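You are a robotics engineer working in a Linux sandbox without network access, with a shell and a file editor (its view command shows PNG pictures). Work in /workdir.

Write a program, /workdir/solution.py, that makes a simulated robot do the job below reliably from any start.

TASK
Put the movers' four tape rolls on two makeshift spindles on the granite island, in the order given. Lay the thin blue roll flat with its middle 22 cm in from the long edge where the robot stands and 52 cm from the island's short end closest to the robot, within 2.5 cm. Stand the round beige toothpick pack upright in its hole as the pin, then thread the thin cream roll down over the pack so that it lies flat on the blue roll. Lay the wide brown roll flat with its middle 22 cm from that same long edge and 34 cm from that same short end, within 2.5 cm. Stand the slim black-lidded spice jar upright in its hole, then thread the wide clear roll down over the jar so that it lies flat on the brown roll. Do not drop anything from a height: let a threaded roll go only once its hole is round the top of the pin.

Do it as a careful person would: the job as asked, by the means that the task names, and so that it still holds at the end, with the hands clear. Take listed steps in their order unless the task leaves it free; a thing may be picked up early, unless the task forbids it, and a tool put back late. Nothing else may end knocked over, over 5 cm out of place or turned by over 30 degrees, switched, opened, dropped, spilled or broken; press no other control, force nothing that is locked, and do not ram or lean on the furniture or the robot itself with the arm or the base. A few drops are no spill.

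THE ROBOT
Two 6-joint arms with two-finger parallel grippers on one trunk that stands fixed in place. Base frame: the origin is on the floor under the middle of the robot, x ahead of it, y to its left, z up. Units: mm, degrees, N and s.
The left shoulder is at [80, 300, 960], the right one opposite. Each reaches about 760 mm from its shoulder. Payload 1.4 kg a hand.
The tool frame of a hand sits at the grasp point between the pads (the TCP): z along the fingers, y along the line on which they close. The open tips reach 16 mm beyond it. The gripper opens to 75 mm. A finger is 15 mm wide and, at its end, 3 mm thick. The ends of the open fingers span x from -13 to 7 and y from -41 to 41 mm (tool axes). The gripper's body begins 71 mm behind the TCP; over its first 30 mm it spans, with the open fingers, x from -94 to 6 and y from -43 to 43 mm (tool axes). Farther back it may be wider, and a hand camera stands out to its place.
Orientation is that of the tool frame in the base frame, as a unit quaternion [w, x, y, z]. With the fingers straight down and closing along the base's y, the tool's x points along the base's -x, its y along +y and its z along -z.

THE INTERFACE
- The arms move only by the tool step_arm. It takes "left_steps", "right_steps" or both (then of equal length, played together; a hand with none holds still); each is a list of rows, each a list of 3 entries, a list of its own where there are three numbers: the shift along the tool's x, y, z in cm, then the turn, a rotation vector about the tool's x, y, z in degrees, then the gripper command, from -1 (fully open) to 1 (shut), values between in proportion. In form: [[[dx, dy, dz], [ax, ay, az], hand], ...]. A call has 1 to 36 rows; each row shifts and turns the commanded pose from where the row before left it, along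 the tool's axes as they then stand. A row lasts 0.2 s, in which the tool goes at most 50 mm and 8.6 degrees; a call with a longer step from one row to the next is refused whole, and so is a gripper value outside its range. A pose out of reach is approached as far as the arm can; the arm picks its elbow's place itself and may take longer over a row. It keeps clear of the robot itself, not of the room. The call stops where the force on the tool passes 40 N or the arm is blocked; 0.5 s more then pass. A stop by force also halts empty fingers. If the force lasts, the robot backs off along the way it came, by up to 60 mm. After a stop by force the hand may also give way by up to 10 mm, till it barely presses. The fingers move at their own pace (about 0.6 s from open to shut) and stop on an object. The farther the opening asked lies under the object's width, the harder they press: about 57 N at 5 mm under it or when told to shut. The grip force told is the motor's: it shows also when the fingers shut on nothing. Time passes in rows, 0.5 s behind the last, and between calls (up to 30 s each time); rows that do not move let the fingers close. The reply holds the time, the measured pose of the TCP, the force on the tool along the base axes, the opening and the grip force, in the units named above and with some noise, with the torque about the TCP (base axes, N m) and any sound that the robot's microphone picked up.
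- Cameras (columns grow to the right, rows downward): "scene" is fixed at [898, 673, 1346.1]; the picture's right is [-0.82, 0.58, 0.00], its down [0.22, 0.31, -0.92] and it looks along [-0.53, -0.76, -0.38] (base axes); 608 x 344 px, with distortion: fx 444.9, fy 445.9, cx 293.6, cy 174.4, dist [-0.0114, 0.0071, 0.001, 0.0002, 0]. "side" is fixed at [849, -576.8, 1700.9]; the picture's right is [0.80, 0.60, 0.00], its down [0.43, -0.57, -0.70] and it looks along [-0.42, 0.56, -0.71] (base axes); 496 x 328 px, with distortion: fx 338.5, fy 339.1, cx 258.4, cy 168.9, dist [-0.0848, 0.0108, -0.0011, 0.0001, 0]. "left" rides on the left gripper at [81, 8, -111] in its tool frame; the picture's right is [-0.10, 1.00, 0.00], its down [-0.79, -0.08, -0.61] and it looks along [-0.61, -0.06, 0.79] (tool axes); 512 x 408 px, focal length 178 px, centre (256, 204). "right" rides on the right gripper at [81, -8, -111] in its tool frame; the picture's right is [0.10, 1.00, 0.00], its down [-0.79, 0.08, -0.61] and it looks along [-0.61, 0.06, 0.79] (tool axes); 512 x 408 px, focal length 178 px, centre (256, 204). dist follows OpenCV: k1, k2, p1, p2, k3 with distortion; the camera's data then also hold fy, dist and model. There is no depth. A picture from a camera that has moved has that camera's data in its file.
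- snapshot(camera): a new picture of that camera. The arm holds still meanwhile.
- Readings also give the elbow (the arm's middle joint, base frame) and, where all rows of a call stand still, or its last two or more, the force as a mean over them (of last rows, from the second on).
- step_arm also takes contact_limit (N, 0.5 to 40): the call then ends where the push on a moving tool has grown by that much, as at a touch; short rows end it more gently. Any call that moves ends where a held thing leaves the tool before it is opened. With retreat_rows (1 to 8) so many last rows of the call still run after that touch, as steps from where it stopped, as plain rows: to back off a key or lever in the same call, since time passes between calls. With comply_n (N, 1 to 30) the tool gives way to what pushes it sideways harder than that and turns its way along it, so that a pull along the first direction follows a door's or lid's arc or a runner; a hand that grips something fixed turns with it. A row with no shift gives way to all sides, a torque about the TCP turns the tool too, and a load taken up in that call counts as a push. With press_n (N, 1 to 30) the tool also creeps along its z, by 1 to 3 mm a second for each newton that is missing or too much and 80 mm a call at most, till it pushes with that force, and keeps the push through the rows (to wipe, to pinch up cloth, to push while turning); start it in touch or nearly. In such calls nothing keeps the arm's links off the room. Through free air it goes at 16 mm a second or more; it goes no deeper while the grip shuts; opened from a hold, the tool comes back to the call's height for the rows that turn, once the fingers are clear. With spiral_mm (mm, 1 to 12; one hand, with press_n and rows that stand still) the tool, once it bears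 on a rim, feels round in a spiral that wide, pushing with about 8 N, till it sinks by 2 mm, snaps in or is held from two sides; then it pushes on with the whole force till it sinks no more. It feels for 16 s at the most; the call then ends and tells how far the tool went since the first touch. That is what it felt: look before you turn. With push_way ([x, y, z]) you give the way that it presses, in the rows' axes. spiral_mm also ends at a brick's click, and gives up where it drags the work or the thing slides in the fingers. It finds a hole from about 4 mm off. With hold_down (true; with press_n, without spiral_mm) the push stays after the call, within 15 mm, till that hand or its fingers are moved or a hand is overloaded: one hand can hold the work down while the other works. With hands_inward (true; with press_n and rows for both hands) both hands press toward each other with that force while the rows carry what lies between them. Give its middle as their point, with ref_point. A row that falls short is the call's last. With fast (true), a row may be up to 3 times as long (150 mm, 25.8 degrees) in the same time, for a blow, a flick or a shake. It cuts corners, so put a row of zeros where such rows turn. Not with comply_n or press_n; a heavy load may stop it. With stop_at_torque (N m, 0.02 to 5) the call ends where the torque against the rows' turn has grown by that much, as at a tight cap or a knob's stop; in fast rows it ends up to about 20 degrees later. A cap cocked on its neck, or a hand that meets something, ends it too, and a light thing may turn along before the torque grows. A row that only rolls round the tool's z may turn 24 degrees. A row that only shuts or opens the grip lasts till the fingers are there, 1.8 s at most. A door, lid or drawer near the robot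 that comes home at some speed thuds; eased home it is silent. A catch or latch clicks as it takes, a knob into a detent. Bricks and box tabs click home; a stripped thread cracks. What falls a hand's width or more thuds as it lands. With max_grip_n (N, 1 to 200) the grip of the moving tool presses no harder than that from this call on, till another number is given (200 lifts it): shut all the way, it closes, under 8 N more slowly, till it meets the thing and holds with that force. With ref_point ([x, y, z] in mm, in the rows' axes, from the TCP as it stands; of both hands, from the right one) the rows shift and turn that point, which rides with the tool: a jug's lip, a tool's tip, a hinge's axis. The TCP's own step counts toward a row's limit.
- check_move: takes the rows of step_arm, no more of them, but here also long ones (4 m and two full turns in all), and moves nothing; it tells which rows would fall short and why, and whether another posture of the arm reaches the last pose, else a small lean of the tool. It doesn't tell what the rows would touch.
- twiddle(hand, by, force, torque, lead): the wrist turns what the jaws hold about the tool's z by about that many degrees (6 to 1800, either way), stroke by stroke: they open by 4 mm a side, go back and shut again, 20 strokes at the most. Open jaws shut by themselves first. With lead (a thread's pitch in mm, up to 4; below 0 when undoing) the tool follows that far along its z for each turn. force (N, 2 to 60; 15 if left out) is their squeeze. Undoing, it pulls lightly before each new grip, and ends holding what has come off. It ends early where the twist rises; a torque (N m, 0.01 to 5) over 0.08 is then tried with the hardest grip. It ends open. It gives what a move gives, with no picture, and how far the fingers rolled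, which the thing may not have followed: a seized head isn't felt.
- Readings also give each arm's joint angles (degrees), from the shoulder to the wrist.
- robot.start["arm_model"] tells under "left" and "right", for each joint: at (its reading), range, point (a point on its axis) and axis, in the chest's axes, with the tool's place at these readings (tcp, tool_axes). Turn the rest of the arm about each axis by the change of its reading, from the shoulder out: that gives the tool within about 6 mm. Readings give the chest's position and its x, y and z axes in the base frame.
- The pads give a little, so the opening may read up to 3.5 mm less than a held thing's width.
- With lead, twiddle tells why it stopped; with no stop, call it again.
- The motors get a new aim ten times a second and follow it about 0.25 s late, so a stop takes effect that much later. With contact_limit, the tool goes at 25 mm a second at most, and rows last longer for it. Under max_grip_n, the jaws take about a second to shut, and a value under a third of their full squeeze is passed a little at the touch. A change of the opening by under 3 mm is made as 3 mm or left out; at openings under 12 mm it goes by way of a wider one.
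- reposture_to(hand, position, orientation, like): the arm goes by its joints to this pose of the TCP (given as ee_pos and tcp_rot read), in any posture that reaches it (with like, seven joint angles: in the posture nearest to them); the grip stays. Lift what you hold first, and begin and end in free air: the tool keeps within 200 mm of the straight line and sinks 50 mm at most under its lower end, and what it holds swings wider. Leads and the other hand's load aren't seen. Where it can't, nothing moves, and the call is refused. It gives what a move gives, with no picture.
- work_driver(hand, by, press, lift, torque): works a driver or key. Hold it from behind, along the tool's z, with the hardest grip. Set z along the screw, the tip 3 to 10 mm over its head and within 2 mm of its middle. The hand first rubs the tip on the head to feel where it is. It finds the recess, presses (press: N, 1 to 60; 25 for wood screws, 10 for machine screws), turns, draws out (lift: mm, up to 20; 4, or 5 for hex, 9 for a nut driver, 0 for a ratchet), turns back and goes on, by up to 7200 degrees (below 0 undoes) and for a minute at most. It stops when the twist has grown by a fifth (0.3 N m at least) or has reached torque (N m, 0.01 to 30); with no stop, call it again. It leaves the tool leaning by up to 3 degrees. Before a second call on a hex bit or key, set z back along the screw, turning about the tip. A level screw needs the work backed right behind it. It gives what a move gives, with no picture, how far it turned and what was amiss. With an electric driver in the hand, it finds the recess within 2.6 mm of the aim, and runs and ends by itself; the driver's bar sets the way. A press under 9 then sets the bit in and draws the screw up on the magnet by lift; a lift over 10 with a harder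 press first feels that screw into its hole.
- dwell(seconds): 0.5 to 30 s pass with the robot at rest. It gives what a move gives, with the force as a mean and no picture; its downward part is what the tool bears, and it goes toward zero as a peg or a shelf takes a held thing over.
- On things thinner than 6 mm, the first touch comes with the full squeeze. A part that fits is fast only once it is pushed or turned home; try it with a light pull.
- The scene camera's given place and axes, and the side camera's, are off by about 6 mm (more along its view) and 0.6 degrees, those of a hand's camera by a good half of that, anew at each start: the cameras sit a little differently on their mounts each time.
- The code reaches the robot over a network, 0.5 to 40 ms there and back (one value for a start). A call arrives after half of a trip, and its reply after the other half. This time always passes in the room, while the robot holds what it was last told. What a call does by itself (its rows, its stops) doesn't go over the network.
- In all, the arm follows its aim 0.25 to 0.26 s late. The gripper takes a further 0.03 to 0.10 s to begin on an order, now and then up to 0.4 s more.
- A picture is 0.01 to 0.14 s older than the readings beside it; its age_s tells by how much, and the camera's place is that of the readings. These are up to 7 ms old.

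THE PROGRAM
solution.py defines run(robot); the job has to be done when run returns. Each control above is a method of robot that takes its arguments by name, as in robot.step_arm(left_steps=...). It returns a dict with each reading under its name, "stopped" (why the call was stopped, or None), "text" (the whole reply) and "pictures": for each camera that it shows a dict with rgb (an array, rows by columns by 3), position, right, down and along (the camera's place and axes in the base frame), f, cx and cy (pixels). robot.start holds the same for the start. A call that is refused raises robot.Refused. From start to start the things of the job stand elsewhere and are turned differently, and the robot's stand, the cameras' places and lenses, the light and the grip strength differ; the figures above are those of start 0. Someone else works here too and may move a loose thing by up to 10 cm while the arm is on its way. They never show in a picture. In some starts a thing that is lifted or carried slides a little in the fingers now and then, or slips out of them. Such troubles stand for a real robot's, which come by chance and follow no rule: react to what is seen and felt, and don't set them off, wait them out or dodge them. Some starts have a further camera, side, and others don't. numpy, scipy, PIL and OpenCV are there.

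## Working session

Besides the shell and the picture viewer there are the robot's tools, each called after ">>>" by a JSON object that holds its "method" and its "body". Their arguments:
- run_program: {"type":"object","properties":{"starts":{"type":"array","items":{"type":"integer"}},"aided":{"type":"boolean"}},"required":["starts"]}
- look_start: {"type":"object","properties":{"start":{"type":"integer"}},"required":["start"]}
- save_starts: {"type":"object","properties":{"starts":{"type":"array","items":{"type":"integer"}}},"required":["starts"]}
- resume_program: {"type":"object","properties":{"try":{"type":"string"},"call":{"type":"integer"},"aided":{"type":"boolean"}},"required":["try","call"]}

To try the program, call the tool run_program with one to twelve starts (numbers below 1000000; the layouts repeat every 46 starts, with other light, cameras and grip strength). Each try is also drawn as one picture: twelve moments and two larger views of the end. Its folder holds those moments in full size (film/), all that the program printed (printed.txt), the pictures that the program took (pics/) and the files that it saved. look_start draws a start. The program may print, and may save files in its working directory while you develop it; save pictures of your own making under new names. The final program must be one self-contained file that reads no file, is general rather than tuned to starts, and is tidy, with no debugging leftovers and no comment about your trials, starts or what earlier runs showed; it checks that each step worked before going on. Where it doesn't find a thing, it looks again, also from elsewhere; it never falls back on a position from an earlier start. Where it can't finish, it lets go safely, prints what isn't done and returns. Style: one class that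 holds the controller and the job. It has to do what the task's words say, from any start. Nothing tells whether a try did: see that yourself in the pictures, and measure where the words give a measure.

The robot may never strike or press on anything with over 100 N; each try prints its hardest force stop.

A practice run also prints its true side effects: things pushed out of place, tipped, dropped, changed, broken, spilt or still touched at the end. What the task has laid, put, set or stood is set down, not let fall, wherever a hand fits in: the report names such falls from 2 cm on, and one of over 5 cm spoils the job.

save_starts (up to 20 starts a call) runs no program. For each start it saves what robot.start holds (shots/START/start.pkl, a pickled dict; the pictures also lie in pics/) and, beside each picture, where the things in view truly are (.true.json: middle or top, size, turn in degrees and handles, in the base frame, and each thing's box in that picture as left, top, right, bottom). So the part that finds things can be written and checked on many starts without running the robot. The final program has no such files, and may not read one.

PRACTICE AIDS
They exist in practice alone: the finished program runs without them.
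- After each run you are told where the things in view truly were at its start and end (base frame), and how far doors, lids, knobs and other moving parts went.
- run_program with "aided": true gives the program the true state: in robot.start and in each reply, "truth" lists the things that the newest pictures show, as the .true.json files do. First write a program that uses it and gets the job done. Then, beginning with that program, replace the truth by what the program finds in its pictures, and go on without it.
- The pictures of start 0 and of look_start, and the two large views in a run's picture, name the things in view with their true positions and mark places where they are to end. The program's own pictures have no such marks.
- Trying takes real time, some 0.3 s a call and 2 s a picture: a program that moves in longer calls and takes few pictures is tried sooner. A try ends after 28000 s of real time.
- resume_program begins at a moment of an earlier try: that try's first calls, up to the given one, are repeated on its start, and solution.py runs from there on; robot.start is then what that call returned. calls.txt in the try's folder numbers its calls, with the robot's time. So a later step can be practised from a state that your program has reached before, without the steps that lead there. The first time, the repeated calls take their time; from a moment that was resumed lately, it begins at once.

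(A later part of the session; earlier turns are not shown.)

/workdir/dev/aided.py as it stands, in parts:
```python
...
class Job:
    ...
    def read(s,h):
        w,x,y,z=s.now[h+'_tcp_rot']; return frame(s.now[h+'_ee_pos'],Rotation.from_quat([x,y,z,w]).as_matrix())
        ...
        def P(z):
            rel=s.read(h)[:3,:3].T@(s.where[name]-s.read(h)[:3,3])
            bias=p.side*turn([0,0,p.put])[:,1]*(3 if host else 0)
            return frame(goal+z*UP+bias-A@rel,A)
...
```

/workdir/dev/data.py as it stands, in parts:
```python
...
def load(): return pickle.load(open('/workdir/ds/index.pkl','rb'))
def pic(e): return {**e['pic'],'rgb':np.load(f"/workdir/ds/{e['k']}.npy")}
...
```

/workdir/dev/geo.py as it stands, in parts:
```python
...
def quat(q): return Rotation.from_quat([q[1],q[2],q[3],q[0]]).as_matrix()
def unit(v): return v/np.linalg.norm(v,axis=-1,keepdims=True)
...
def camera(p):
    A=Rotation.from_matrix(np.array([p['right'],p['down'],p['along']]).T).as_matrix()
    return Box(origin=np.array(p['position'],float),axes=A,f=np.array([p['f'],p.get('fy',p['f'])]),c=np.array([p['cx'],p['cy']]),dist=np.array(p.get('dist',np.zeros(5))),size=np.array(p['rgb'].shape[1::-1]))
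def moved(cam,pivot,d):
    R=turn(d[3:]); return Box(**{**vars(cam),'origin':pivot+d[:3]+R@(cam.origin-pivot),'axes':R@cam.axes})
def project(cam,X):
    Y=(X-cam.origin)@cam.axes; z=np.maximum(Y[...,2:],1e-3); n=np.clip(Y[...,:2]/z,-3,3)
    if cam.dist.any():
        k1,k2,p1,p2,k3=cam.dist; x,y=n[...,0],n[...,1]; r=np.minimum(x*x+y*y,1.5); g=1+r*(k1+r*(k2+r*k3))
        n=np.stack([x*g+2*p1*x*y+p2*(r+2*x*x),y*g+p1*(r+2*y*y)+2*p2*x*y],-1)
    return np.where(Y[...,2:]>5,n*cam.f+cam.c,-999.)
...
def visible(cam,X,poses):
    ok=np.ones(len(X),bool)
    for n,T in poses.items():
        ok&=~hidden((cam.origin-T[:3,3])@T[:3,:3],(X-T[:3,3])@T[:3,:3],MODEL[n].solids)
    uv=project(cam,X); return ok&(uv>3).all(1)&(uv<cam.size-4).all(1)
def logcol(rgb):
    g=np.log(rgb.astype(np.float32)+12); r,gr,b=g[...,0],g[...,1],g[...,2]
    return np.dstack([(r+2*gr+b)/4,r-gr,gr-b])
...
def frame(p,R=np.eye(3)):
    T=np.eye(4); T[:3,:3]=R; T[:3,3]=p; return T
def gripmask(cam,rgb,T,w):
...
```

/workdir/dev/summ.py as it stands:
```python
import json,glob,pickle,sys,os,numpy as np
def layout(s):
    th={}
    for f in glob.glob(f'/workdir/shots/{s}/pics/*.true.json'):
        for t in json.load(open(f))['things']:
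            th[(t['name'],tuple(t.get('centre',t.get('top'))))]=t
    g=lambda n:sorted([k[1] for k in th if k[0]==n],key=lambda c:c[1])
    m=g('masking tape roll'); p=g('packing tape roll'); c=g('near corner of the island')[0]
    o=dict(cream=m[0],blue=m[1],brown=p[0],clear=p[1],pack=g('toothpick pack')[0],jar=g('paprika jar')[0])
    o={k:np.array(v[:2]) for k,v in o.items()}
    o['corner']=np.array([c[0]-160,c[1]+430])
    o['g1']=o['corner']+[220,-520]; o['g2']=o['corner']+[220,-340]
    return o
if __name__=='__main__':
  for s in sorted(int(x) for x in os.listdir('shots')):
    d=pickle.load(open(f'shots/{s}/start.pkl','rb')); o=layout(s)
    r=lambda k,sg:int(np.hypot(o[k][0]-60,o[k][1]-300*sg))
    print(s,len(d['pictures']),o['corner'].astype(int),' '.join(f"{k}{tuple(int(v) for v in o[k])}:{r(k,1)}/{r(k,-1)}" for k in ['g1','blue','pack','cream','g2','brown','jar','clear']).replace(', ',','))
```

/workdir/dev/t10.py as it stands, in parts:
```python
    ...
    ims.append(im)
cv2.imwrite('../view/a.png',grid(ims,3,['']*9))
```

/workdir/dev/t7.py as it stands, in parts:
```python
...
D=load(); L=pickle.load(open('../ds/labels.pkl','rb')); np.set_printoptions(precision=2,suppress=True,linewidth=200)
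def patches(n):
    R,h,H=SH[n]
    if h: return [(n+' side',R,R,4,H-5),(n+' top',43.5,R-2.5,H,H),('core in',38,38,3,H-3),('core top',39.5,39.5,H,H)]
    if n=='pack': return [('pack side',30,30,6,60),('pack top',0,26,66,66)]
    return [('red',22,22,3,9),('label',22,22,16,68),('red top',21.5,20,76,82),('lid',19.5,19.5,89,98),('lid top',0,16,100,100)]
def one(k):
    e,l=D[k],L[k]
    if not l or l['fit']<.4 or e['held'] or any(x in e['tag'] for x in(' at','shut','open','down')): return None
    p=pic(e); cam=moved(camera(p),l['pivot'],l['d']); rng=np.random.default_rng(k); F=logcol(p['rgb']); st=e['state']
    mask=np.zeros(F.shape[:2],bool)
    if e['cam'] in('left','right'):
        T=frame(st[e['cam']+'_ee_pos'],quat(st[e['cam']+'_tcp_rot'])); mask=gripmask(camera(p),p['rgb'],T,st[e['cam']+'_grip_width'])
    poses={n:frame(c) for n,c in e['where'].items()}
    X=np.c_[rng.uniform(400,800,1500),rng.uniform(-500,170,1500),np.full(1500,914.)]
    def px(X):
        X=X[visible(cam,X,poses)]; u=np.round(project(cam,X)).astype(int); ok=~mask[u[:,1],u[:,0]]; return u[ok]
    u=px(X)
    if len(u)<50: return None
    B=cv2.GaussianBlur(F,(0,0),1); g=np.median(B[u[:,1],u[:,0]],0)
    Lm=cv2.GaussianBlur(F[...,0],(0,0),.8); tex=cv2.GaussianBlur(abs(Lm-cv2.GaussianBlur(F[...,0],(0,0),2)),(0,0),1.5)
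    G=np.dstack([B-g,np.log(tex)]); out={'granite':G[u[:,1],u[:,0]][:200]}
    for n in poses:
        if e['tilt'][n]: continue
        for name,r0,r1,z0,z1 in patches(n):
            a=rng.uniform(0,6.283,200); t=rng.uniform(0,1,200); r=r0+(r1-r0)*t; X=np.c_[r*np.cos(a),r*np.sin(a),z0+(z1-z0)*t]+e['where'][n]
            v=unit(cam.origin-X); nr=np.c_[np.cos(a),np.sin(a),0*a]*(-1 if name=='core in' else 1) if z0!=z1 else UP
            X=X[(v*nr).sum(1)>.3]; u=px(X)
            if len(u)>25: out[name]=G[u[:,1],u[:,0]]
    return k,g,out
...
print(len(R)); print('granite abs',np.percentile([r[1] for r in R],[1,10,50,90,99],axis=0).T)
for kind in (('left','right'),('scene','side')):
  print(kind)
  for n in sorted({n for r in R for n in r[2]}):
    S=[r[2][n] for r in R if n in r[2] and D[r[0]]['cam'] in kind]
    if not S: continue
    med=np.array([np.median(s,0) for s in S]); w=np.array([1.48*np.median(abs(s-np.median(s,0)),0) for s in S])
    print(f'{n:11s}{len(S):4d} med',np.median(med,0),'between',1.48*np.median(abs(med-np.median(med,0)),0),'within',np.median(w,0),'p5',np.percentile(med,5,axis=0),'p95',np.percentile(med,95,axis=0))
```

View /workdir/view/a.png

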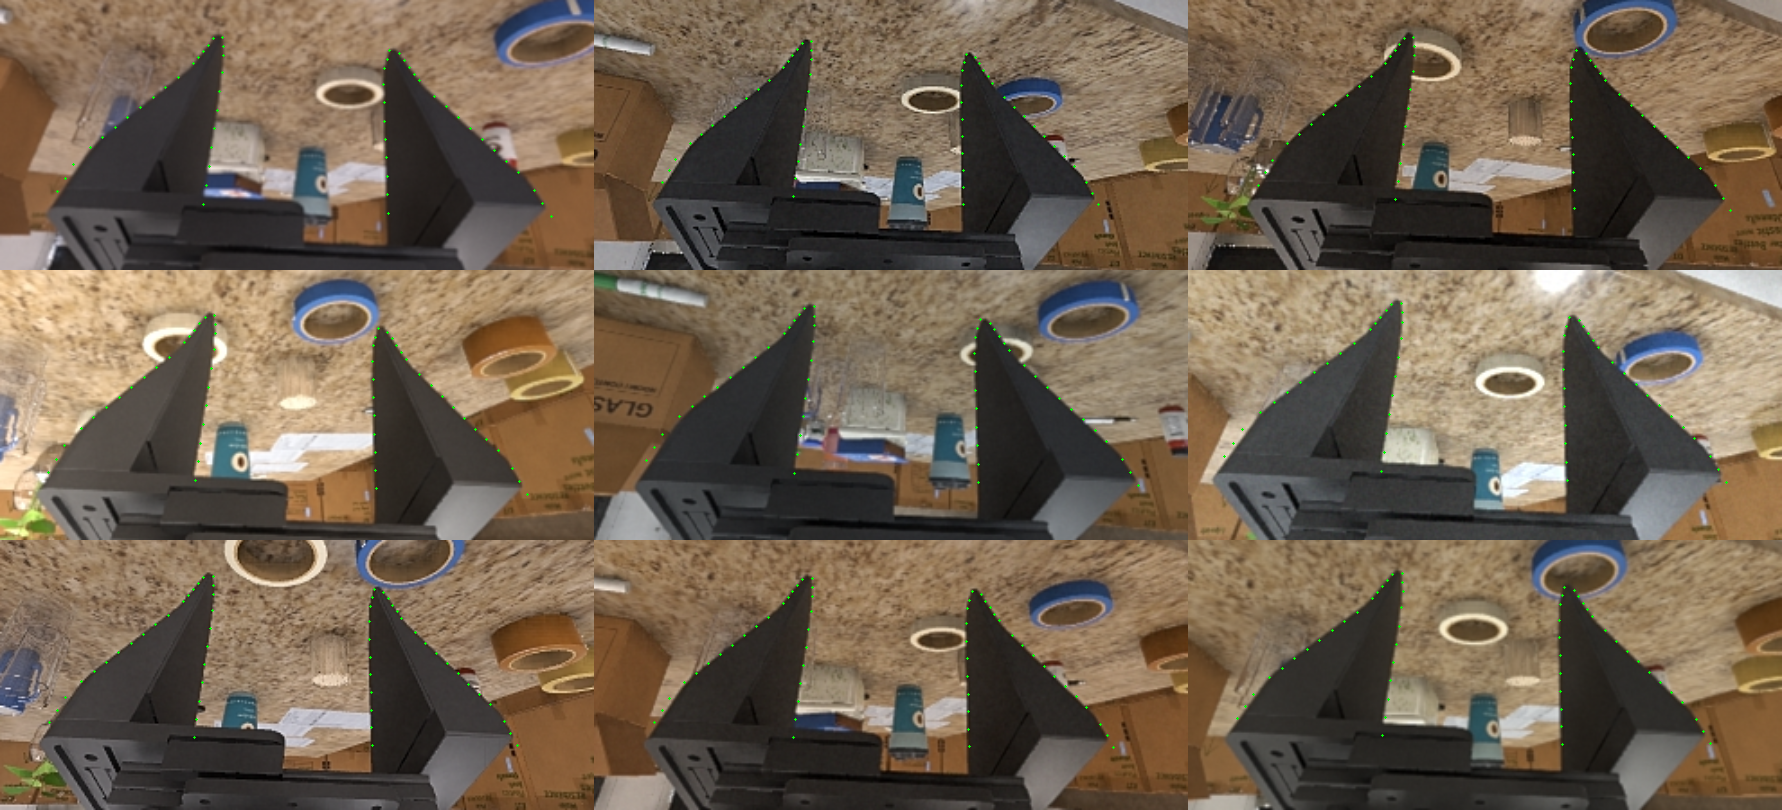

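```bash
cd /workdir/dev; cat > t11.py <<'EOF'
import re
s=open('t7.py').read()
s=s.replace("Lm=cv2.GaussianBlur(F[...,0],(0,0),.8); tex=cv2.GaussianBlur(abs(Lm-cv2.GaussianBlur(F[...,0],(0,0),2)),(0,0),1.5)",
"""Lm=cv2.GaussianBlur(F[...,0],(0,0),.6); gx=cv2.Scharr(Lm,-1,1,0)/32; gy=cv2.Scharr(Lm,-1,0,1)/32; v=cam.axes[2]; yy,xx=np.indices(Lm.shape)
    an=np.arctan2(v[1]-(yy-cam.c[1])/cam.f[1]*v[2],v[0]-(xx-cam.c[0])/cam.f[0]*v[2]); c,s_=np.cos(an),np.sin(an)
    ev=np.log(cv2.GaussianBlur(abs(gx*c+gy*s_),(0,0),1.5)+.002); eh=np.log(cv2.GaussianBlur(abs(gx*s_-gy*c),(0,0),1.5)+.002); g4=np.median(ev[u[:,1],u[:,0]])""")
s=s.replace("G=np.dstack([B-g,np.log(tex)])","G=np.dstack([B-g,ev-g4,eh-ev])").replace("B=cv2.GaussianBlur(F,(0,0),1)","B=cv2.GaussianBlur(F,(0,0),.8)")
s=s[:s.index("for kind in")]+'''
for kind in (('left','right'),('scene','side')):
  print(kind)
  for n in sorted({n for r in R for n in r[2]}):
    S=[r[2][n][:60] for r in R if n in r[2] and D[r[0]]['cam'] in kind]
    if not S: continue
    S=np.vstack(S); lo,m,hi=np.percentile(S,[16,50,84],axis=0); ok=(abs(S-m)<(hi-lo)*1.3).all(1); C=np.corrcoef(S[ok].T)
    print(f'{n:11s}',m,(hi-lo)/2,C[0,1:3],round(C[1,2],2))
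'''
exec(s)
import cv2
ims=[]
for i,j,sx,sy in((0,2,200,700),(1,2,1000,700),(3,4,120,120)):
    im=np.full((600,600,3),255,np.uint8)
    for n,col in(('granite',(0,0,0)),('cream side',(0,160,0)),('cream top',(255,0,0)),('pack side',(0,0,255)),('pack top',(255,0,255)),('label',(200,200,0)),('core in',(0,140,255))):
        S=np.vstack([r[2][n][:(60 if n=='granite' else 12)] for r in R if n in r[2]])
        for q in S: cv2.circle(im,(int(300+q[i]*sx),int(300-q[j]*sy)),0,col,-1)
    ims.append(im)
cv2.imwrite('../view/a.png',np.hstack(ims))
EOF
python t11.py
```

```text
296
granite abs [[4.74 4.84 4.94 5.13 5.25]
 [0.06 0.13 0.16 0.19 0.24]
 [0.11 0.18 0.22 0.26 0.28]]
('left', 'right')
blue side   [-0.7  -0.46 -0.59 -0.71 -0.23] [0.12 0.05 0.04 0.72 0.56] [-0.32 -0.49] 0.72
blue top    [-0.16 -0.45 -0.59  0.11 -0.47] [0.1  0.15 0.11 1.01 0.79] [0.4  0.42] 0.97
brown side  [-0.78  0.26  0.45 -0.78 -0.1 ] [0.15 0.03 0.09 0.57 0.66] [ 0.04 -0.07] 0.78
brown top   [-0.22  0.19  0.27  0.45 -0.7 ] [0.16 0.07 0.16 0.98 0.75] [-0.86 -0.82] 0.94
clear side  [-0.31  0.07  0.36 -0.83 -0.2 ] [0.14 0.02 0.04 0.72 0.78] [-0.35  0.03] 0.37
clear top   [ 0.17  0.01  0.25 -0.03 -0.67] [0.08 0.02 0.1  1.26 0.7 ] [-0.55 -0.51] 0.78
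core in     [-0.6   0.08  0.16 -0.19 -0.65] [0.2  0.02 0.03 0.92 0.63] [-0.24 -0.06] 0.59
core top    [ 0.09  0.02  0.1   1.21 -0.76] [0.15 0.04 0.09 0.64 1.13] [-0.61 -0.41] 0.78
cream side  [ 0.01 -0.05 -0.04 -0.68 -0.44] [0.18 0.02 0.03 0.81 0.55] [-0.39 -0.3 ] 0.81
cream top   [ 0.45 -0.09 -0.09  0.55 -0.57] [0.08 0.02 0.02 1.33 0.96] [-0.52 -0.43] 0.7
granite     [ 0.   -0.   -0.   -0.01 -0.5 ] [0.12 0.02 0.03 0.46 0.48] [-0.7 -0.4] 0.76
label       [ 0.12 -0.08 -0.13  0.27 -0.1 ] [0.21 0.03 0.04 1.17 0.84] [-0.44 -0.35] 0.79
lid         [-1.08 -0.04 -0.14  0.72 -0.2 ] [0.23 0.07 0.09 1.   1.23] [-0.1  -0.13] 0.69
lid top     [-0.56 -0.14 -0.22 -1.02 -0.32] [0.06 0.01 0.01 0.63 0.55] [-0.61 -0.43] 0.13
pack side   [-0.13 -0.01 -0.01 -0.57  0.5 ] [0.18 0.02 0.03 0.68 0.69] [-0.31 -0.19] 0.85
pack top    [ 0.43 -0.07 -0.08 -0.08 -0.26] [0.06 0.02 0.02 0.81 0.58] [-0.13 -0.39] 0.76
red         [-0.99  0.55  0.14  1.51 -0.72] [0.23 0.21 0.08 0.48 0.93] [-0.82 -0.72] 0.72
red top     [-0.71  0.72  0.08  0.61  0.16] [0.18 0.16 0.1  0.8  0.69] [-0.74 -0.61] 0.69
('scene', 'side')
blue side   [-0.7  -0.42 -0.56  0.67 -0.66] [0.11 0.12 0.1  0.7  0.83] [0.27 0.25] 0.96
blue top    [-0.1  -0.3  -0.45  0.78 -0.43] [0.08 0.12 0.12 0.68 1.  ] [0.47 0.44] 0.97
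brown side  [-0.71  0.25  0.43 -0.06 -0.37] [0.12 0.04 0.1  0.71 0.95] [-0.35 -0.41] 0.89
brown top   [-0.18  0.16  0.25  0.67 -0.48] [0.13 0.06 0.15 0.6  0.95] [-0.8  -0.78] 0.95
clear side  [-0.31  0.07  0.35 -0.23 -0.46] [0.13 0.02 0.05 0.73 0.69] [-0.38 -0.05] 0.56
clear top   [ 0.18  0.    0.22  0.58 -0.48] [0.07 0.02 0.09 0.82 1.03] [-0.56 -0.37] 0.74
core in     [-0.46  0.08  0.17  0.49 -0.55] [0.18 0.02 0.05 0.75 0.78] [-0.37  0.12] 0.5
core top    [ 0.07  0.02  0.18  1.22 -0.47] [0.12 0.02 0.05 0.6  1.2 ] [-0.7  -0.41] 0.59
cream side  [-0.05 -0.05 -0.05  0.42 -0.7 ] [0.1  0.02 0.02 0.69 0.65] [-0.55 -0.32] 0.76
cream top   [ 0.43 -0.09 -0.1   1.06 -0.36] [0.09 0.03 0.03 0.67 1.23] [-0.4  -0.53] 0.79
granite     [ 0.   -0.   -0.    0.   -0.29] [0.14 0.03 0.05 0.45 0.46] [-0.81 -0.63] 0.9
label       [ 0.18 -0.08 -0.14  0.64 -0.08] [0.16 0.04 0.03 1.07 0.79] [-0.51 -0.44] 0.64
lid         [-1.08  0.05 -0.08  1.1  -0.67] [0.18 0.15 0.08 0.58 1.12] [-0.07 -0.07] 0.7
lid top     [-0.61 -0.12 -0.21 -0.07 -0.66] [0.15 0.02 0.03 1.02 0.65] [-0.05  0.21] 0.72
pack side   [-0.08 -0.   -0.01 -0.4   0.12] [0.12 0.01 0.02 0.61 0.65] [-0.44 -0.22] 0.8
pack top    [ 0.46 -0.07 -0.09 -0.72 -0.21] [0.06 0.04 0.02 0.92 0.47] [-0.07 -0.33] 0.71
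red         [-0.7   0.33  0.09  1.41 -0.75] [0.28 0.2  0.09 0.31 0.67] [-0.91 -0.91] 0.88
red top     [-0.73  0.72  0.15  0.93 -0.47] [0.11 0.15 0.07 0.79 0.93] [-0.64 -0.62] 0.66
```

View /workdir/view/a.png

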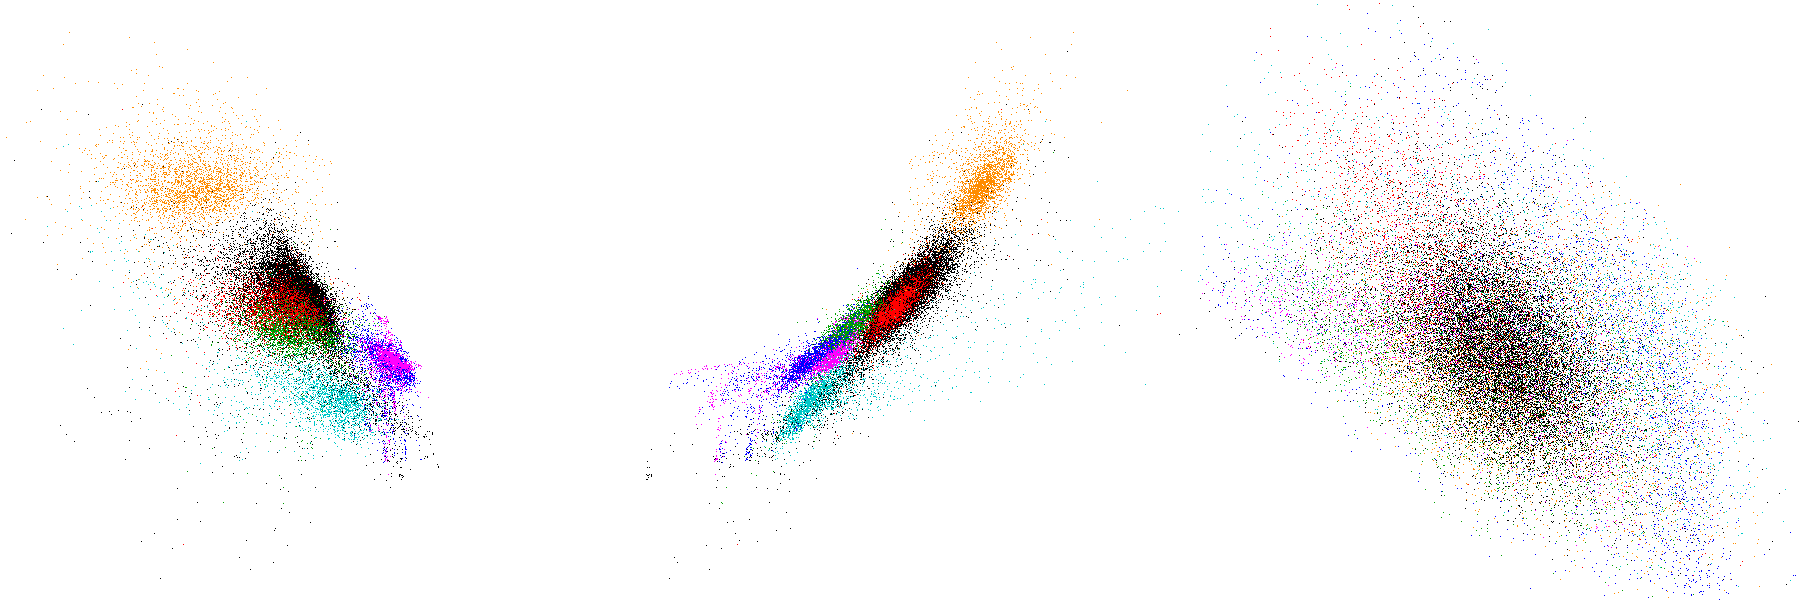

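```bash
cd /workdir/dev; cat > t12.py <<'EOF'
from data import *; from geo import *; from grid import grid
from multiprocessing import Pool
cv2.setNumThreads(1)
D=load(); L=pickle.load(open('../ds/labels.pkl','rb')); np.set_printoptions(precision=2,suppress=True,linewidth=200)
G=lambda x,s:cv2.GaussianBlur(x,(0,0),s)
def feats(F,cam):
    Lm=F[...,0]; v=cam.axes[2]; yy,xx=np.indices(Lm.shape).astype(np.float32)
    an=np.arctan2(v[1]-(yy-cam.c[1])/cam.f[1]*v[2],v[0]-(xx-cam.c[0])/cam.f[0]*v[2]).astype(np.float32); c,s=np.cos(an),np.sin(an)
    sh=lambda I,a,b:cv2.remap(I,xx+a*c+b*s,yy+a*s-b*c,cv2.INTER_LINEAR,borderMode=cv2.BORDER_REPLICATE)
    gx=cv2.Scharr(Lm,-1,1,0)/32; gy=cv2.Scharr(Lm,-1,0,1)/32; gv=gx*c+gy*s; gh=gx*s-gy*c; out={}
    for n in(0,2,4):
        a=sum(sh(gh,k,0) for k in range(-n,n+1))/(2*n+1); b=sum(sh(gv,0,k) for k in range(-n,n+1))/(2*n+1)
        for sg in(1.5,2.5): out[f'n{n} s{sg}']=np.log((G(abs(a),sg)+.002)/(G(abs(b),sg)+.002))
    for nm,g in(('d1',gh),('d2',2*Lm-sh(Lm,0,1.5)-sh(Lm,0,-1.5))):
      for k in(1.5,2.5):
        a,b=sh(g,k,0),sh(g,-k,0); out[f'{nm} cor{k}']=G(2*a*b/(a*a+b*b+1e-5),2)
    return out
def one(k):
    e,l=D[k],L[k]
    if not l or l['fit']<.4 or e['held'] or any(x in e['tag'] for x in(' at','shut','open','down')): return None
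    p=pic(e); cam=moved(camera(p),l['pivot'],l['d']); rng=np.random.default_rng(k); F=logcol(p['rgb']); st=e['state']
    mask=np.zeros(F.shape[:2],bool)
    if e['cam'] in('left','right'):
        T=frame(st[e['cam']+'_ee_pos'],quat(st[e['cam']+'_tcp_rot'])); mask=gripmask(camera(p),p['rgb'],T,st[e['cam']+'_grip_width'])
    poses={n:frame(c) for n,c in e['where'].items()}
    def px(X):
        X=X[visible(cam,X,poses)]; u=np.round(project(cam,X)).astype(int); ok=~mask[u[:,1],u[:,0]]; return u[ok]
    a=rng.uniform(0,6.283,400); X=np.c_[30*np.cos(a),30*np.sin(a),rng.uniform(6,60,400)]+e['where']['pack']
    X=X[(unit(cam.origin-X)*np.c_[np.cos(a),np.sin(a),0*a]).sum(1)>.3]; u=px(X)
    if len(u)<100: return None
    g=px(np.c_[rng.uniform(-200,200,(400,2))+e['where']['pack'][:2],np.full(400,914.)])
    if len(g)<50: return None
    f=feats(F,cam)
    return e['cam'] in('left','right'),{n:(x[u[:,1],u[:,0]][:,None]>x[g[:,1],g[:,0]][None]).mean() for n,x in f.items()},{n:(x[u[:,1],u[:,0]],x[g[:,1],g[:,0]]) for n,x in f.items()}
with Pool(2) as P: R=[r for r in P.map(one,range(len(D)),8) if r]
for h in(True,False):
    S=[r for r in R if r[0]==h]; print(h,len(S))
    for n in S[0][1]: print(n,np.percentile([r[1][n] for r in S],[5,25,50]),[np.percentile(np.concatenate([r[2][n][i] for r in S]),[16,50,84]) for i in(0,1)])
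EOF
python t12.py
```

```text
True 67
n0 s1.5 [0.8  0.87 0.94] [array([0.13, 0.67, 1.24]), array([-0.93, -0.51, -0.04])]
n0 s2.5 [0.8  0.88 0.95] [array([0.13, 0.65, 1.16]), array([-0.84, -0.5 , -0.11])]
n2 s1.5 [0.79 0.86 0.93] [array([0.08, 0.79, 1.45]), array([-1.21, -0.66, -0.04])]
n2 s2.5 [0.78 0.87 0.94] [array([0.08, 0.76, 1.35]), array([-1.11, -0.64, -0.12])]
n4 s1.5 [0.76 0.85 0.92] [array([0.03, 0.83, 1.54]), array([-1.29, -0.68, -0.02])]
n4 s2.5 [0.76 0.87 0.94] [array([0.04, 0.78, 1.44]), array([-1.18, -0.68, -0.09])]
d1 cor1.5 [0.75 0.83 0.87] [array([0.22, 0.45, 0.66]), array([-0.13,  0.06,  0.31])]
d1 cor2.5 [0.66 0.77 0.84] [array([0.09, 0.36, 0.59]), array([-0.16,  0.03,  0.25])]
d2 cor1.5 [0.71 0.87 0.91] [array([0.16, 0.4 , 0.65]), array([-0.14,  0.01,  0.17])]
d2 cor2.5 [0.58 0.78 0.85] [array([0.05, 0.3 , 0.57]), array([-0.13,  0.02,  0.17])]
False 85
n0 s1.5 [0.52 0.68 0.83] [array([-0.29,  0.27,  0.84]), array([-0.76, -0.33,  0.1 ])]
n0 s2.5 [0.47 0.69 0.89] [array([-0.26,  0.2 ,  0.7 ]), array([-0.68, -0.34,  0.02])]
n2 s1.5 [0.5  0.66 0.82] [array([-0.41,  0.29,  0.98]), array([-0.97, -0.42,  0.15])]
n2 s2.5 [0.44 0.67 0.87] [array([-0.37,  0.2 ,  0.8 ]), array([-0.87, -0.42,  0.05])]
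n4 s1.5 [0.54 0.65 0.81] [array([-0.44,  0.28,  1.  ]), array([-1.05, -0.44,  0.18])]
n4 s2.5 [0.45 0.67 0.84] [array([-0.42,  0.19,  0.82]), array([-0.95, -0.44,  0.08])]
d1 cor1.5 [0.7  0.78 0.85] [array([0.17, 0.39, 0.61]), array([-0.09,  0.09,  0.29])]
d1 cor2.5 [0.63 0.77 0.83] [array([0.08, 0.3 , 0.54]), array([-0.15,  0.03,  0.23])]
d2 cor1.5 [0.66 0.76 0.83] [array([0.06, 0.27, 0.5 ]), array([-0.13,  0.02,  0.18])]
d2 cor2.5 [0.53 0.72 0.78] [array([0.01, 0.2 , 0.43]), array([-0.14,  0.02,  0.17])]
```

```bash
cd /workdir/dev; cat > t13.py <<'EOF'
import pickle,numpy as np
np.set_printoptions(precision=3,suppress=True,linewidth=200)
R=pickle.load(open('../ds/colours.pkl','rb'))
for n in sorted({n for r in R for n in r[2]}):
    S=np.vstack([r[2][n][:60] for r in R if n in r[2]]); S=np.c_[S[:,0],S[:,2],S[:,1]-.55*S[:,2],S[:,4]]
    lo,m,hi=np.percentile(S,[10,50,90],axis=0); print(f'{n:11s}',m,(hi-lo)/2.56,lo,hi)
    if n=='granite':
        for a,b in((-1,-.25),(-.25,-.1),(-.1,.1),(.1,.25),(.25,.4),(.4,1)):
            s=S[(S[:,0]>a)&(S[:,0]<b)]; print('   ',len(s)/len(S),s.mean(0),s.std(0))
EOF
python t13.py
```

```text
blue side   [-0.697 -0.582 -0.132 -0.366] [0.118 0.08  0.054 0.737] [-0.841 -0.626 -0.168 -1.322] [-0.539 -0.421 -0.029  0.565]
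blue top    [-0.131 -0.508 -0.071 -0.452] [0.104 0.122 0.076 0.888] [-0.285 -0.617 -0.17  -1.661] [-0.02  -0.304  0.025  0.613]
brown side  [-0.738  0.444  0.01  -0.192] [0.147 0.097 0.025 0.88 ] [-0.912  0.279 -0.02  -1.13 ] [-0.536  0.527  0.043  1.123]
brown top   [-0.197  0.259  0.024 -0.59 ] [0.153 0.15  0.028 0.856] [-0.371  0.054 -0.013 -1.716] [0.02  0.438 0.059 0.475]
clear side  [-0.311  0.358 -0.125 -0.318] [0.137 0.053 0.025 0.802] [-0.504  0.264 -0.147 -1.196] [-0.155  0.4   -0.083  0.857]
clear top   [ 0.18   0.231 -0.122 -0.576] [0.074 0.092 0.035 0.916] [ 0.08   0.095 -0.163 -1.778] [ 0.269  0.331 -0.073  0.567]
core in     [-0.541  0.163 -0.007 -0.612] [0.208 0.04  0.019 0.695] [-0.817  0.121 -0.038 -1.489] [-0.285  0.222  0.011  0.29 ]
core top    [ 0.081  0.134 -0.047 -0.648] [0.14  0.088 0.031 1.138] [-0.136 -0.011 -0.092 -2.039] [ 0.223  0.213 -0.012  0.873]
cream side  [-0.025 -0.045 -0.028 -0.54 ] [0.153 0.025 0.009 0.609] [-0.21  -0.076 -0.04  -1.376] [ 0.182 -0.013 -0.016  0.183]
cream top   [ 0.443 -0.092 -0.043 -0.48 ] [0.084 0.027 0.015 1.092] [ 0.311 -0.13  -0.067 -1.969] [ 0.527 -0.06  -0.029  0.827]
granite     [ 0.    -0.001  0.    -0.42 ] [0.134 0.041 0.013 0.498] [-0.202 -0.057 -0.014 -1.036] [0.142 0.049 0.019 0.239]
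    0.06836740440389706 [-0.388  0.017  0.02  -0.349] [0.139 0.079 0.042 0.664]
    0.15971166300613843 [-0.159  0.022  0.012 -0.361] [0.042 0.046 0.016 0.549]
    0.5882187306414371 [ 0.005  0.001 -0.001 -0.417] [0.054 0.035 0.011 0.493]
    0.14473165512192374 [ 0.145 -0.037 -0.005 -0.459] [0.036 0.038 0.011 0.525]
    0.02213211691164048 [ 0.319 -0.123 -0.005 -0.248] [0.043 0.042 0.013 0.623]
    0.015374218618009798 [ 0.489 -0.179 -0.027 -0.168] [0.068 0.038 0.029 0.479]
label       [ 0.143 -0.139 -0.006 -0.09 ] [0.213 0.039 0.03  0.825] [-0.245 -0.176 -0.018 -1.182] [ 0.299 -0.077  0.057  0.931]
lid         [-1.08  -0.106  0.034 -0.435] [0.239 0.093 0.099 1.114] [-1.35  -0.183 -0.011 -1.671] [-0.738  0.055  0.243  1.182]
lid top     [-0.609 -0.215 -0.008 -0.647] [0.163 0.034 0.012 0.653] [-0.755 -0.24  -0.021 -1.483] [-0.336 -0.154  0.009  0.19 ]
pack side   [-0.097 -0.011  0.002  0.298] [0.151 0.026 0.009 0.713] [-0.329 -0.044 -0.01  -0.678] [0.059 0.024 0.013 1.147]
pack top    [ 0.451 -0.089 -0.025 -0.225] [0.06  0.025 0.024 0.524] [ 0.37  -0.126 -0.076 -1.103] [ 0.524 -0.063 -0.014  0.239]
red         [-0.875  0.114  0.378 -0.738] [0.266 0.084 0.171 0.781] [-1.139  0.004  0.169 -1.73 ] [-0.458  0.218  0.608  0.269]
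red top     [-0.722  0.115  0.662 -0.049] [0.157 0.097 0.126 0.862] [-0.853 -0.034  0.425 -1.276] [-0.451  0.214  0.749  0.931]
```

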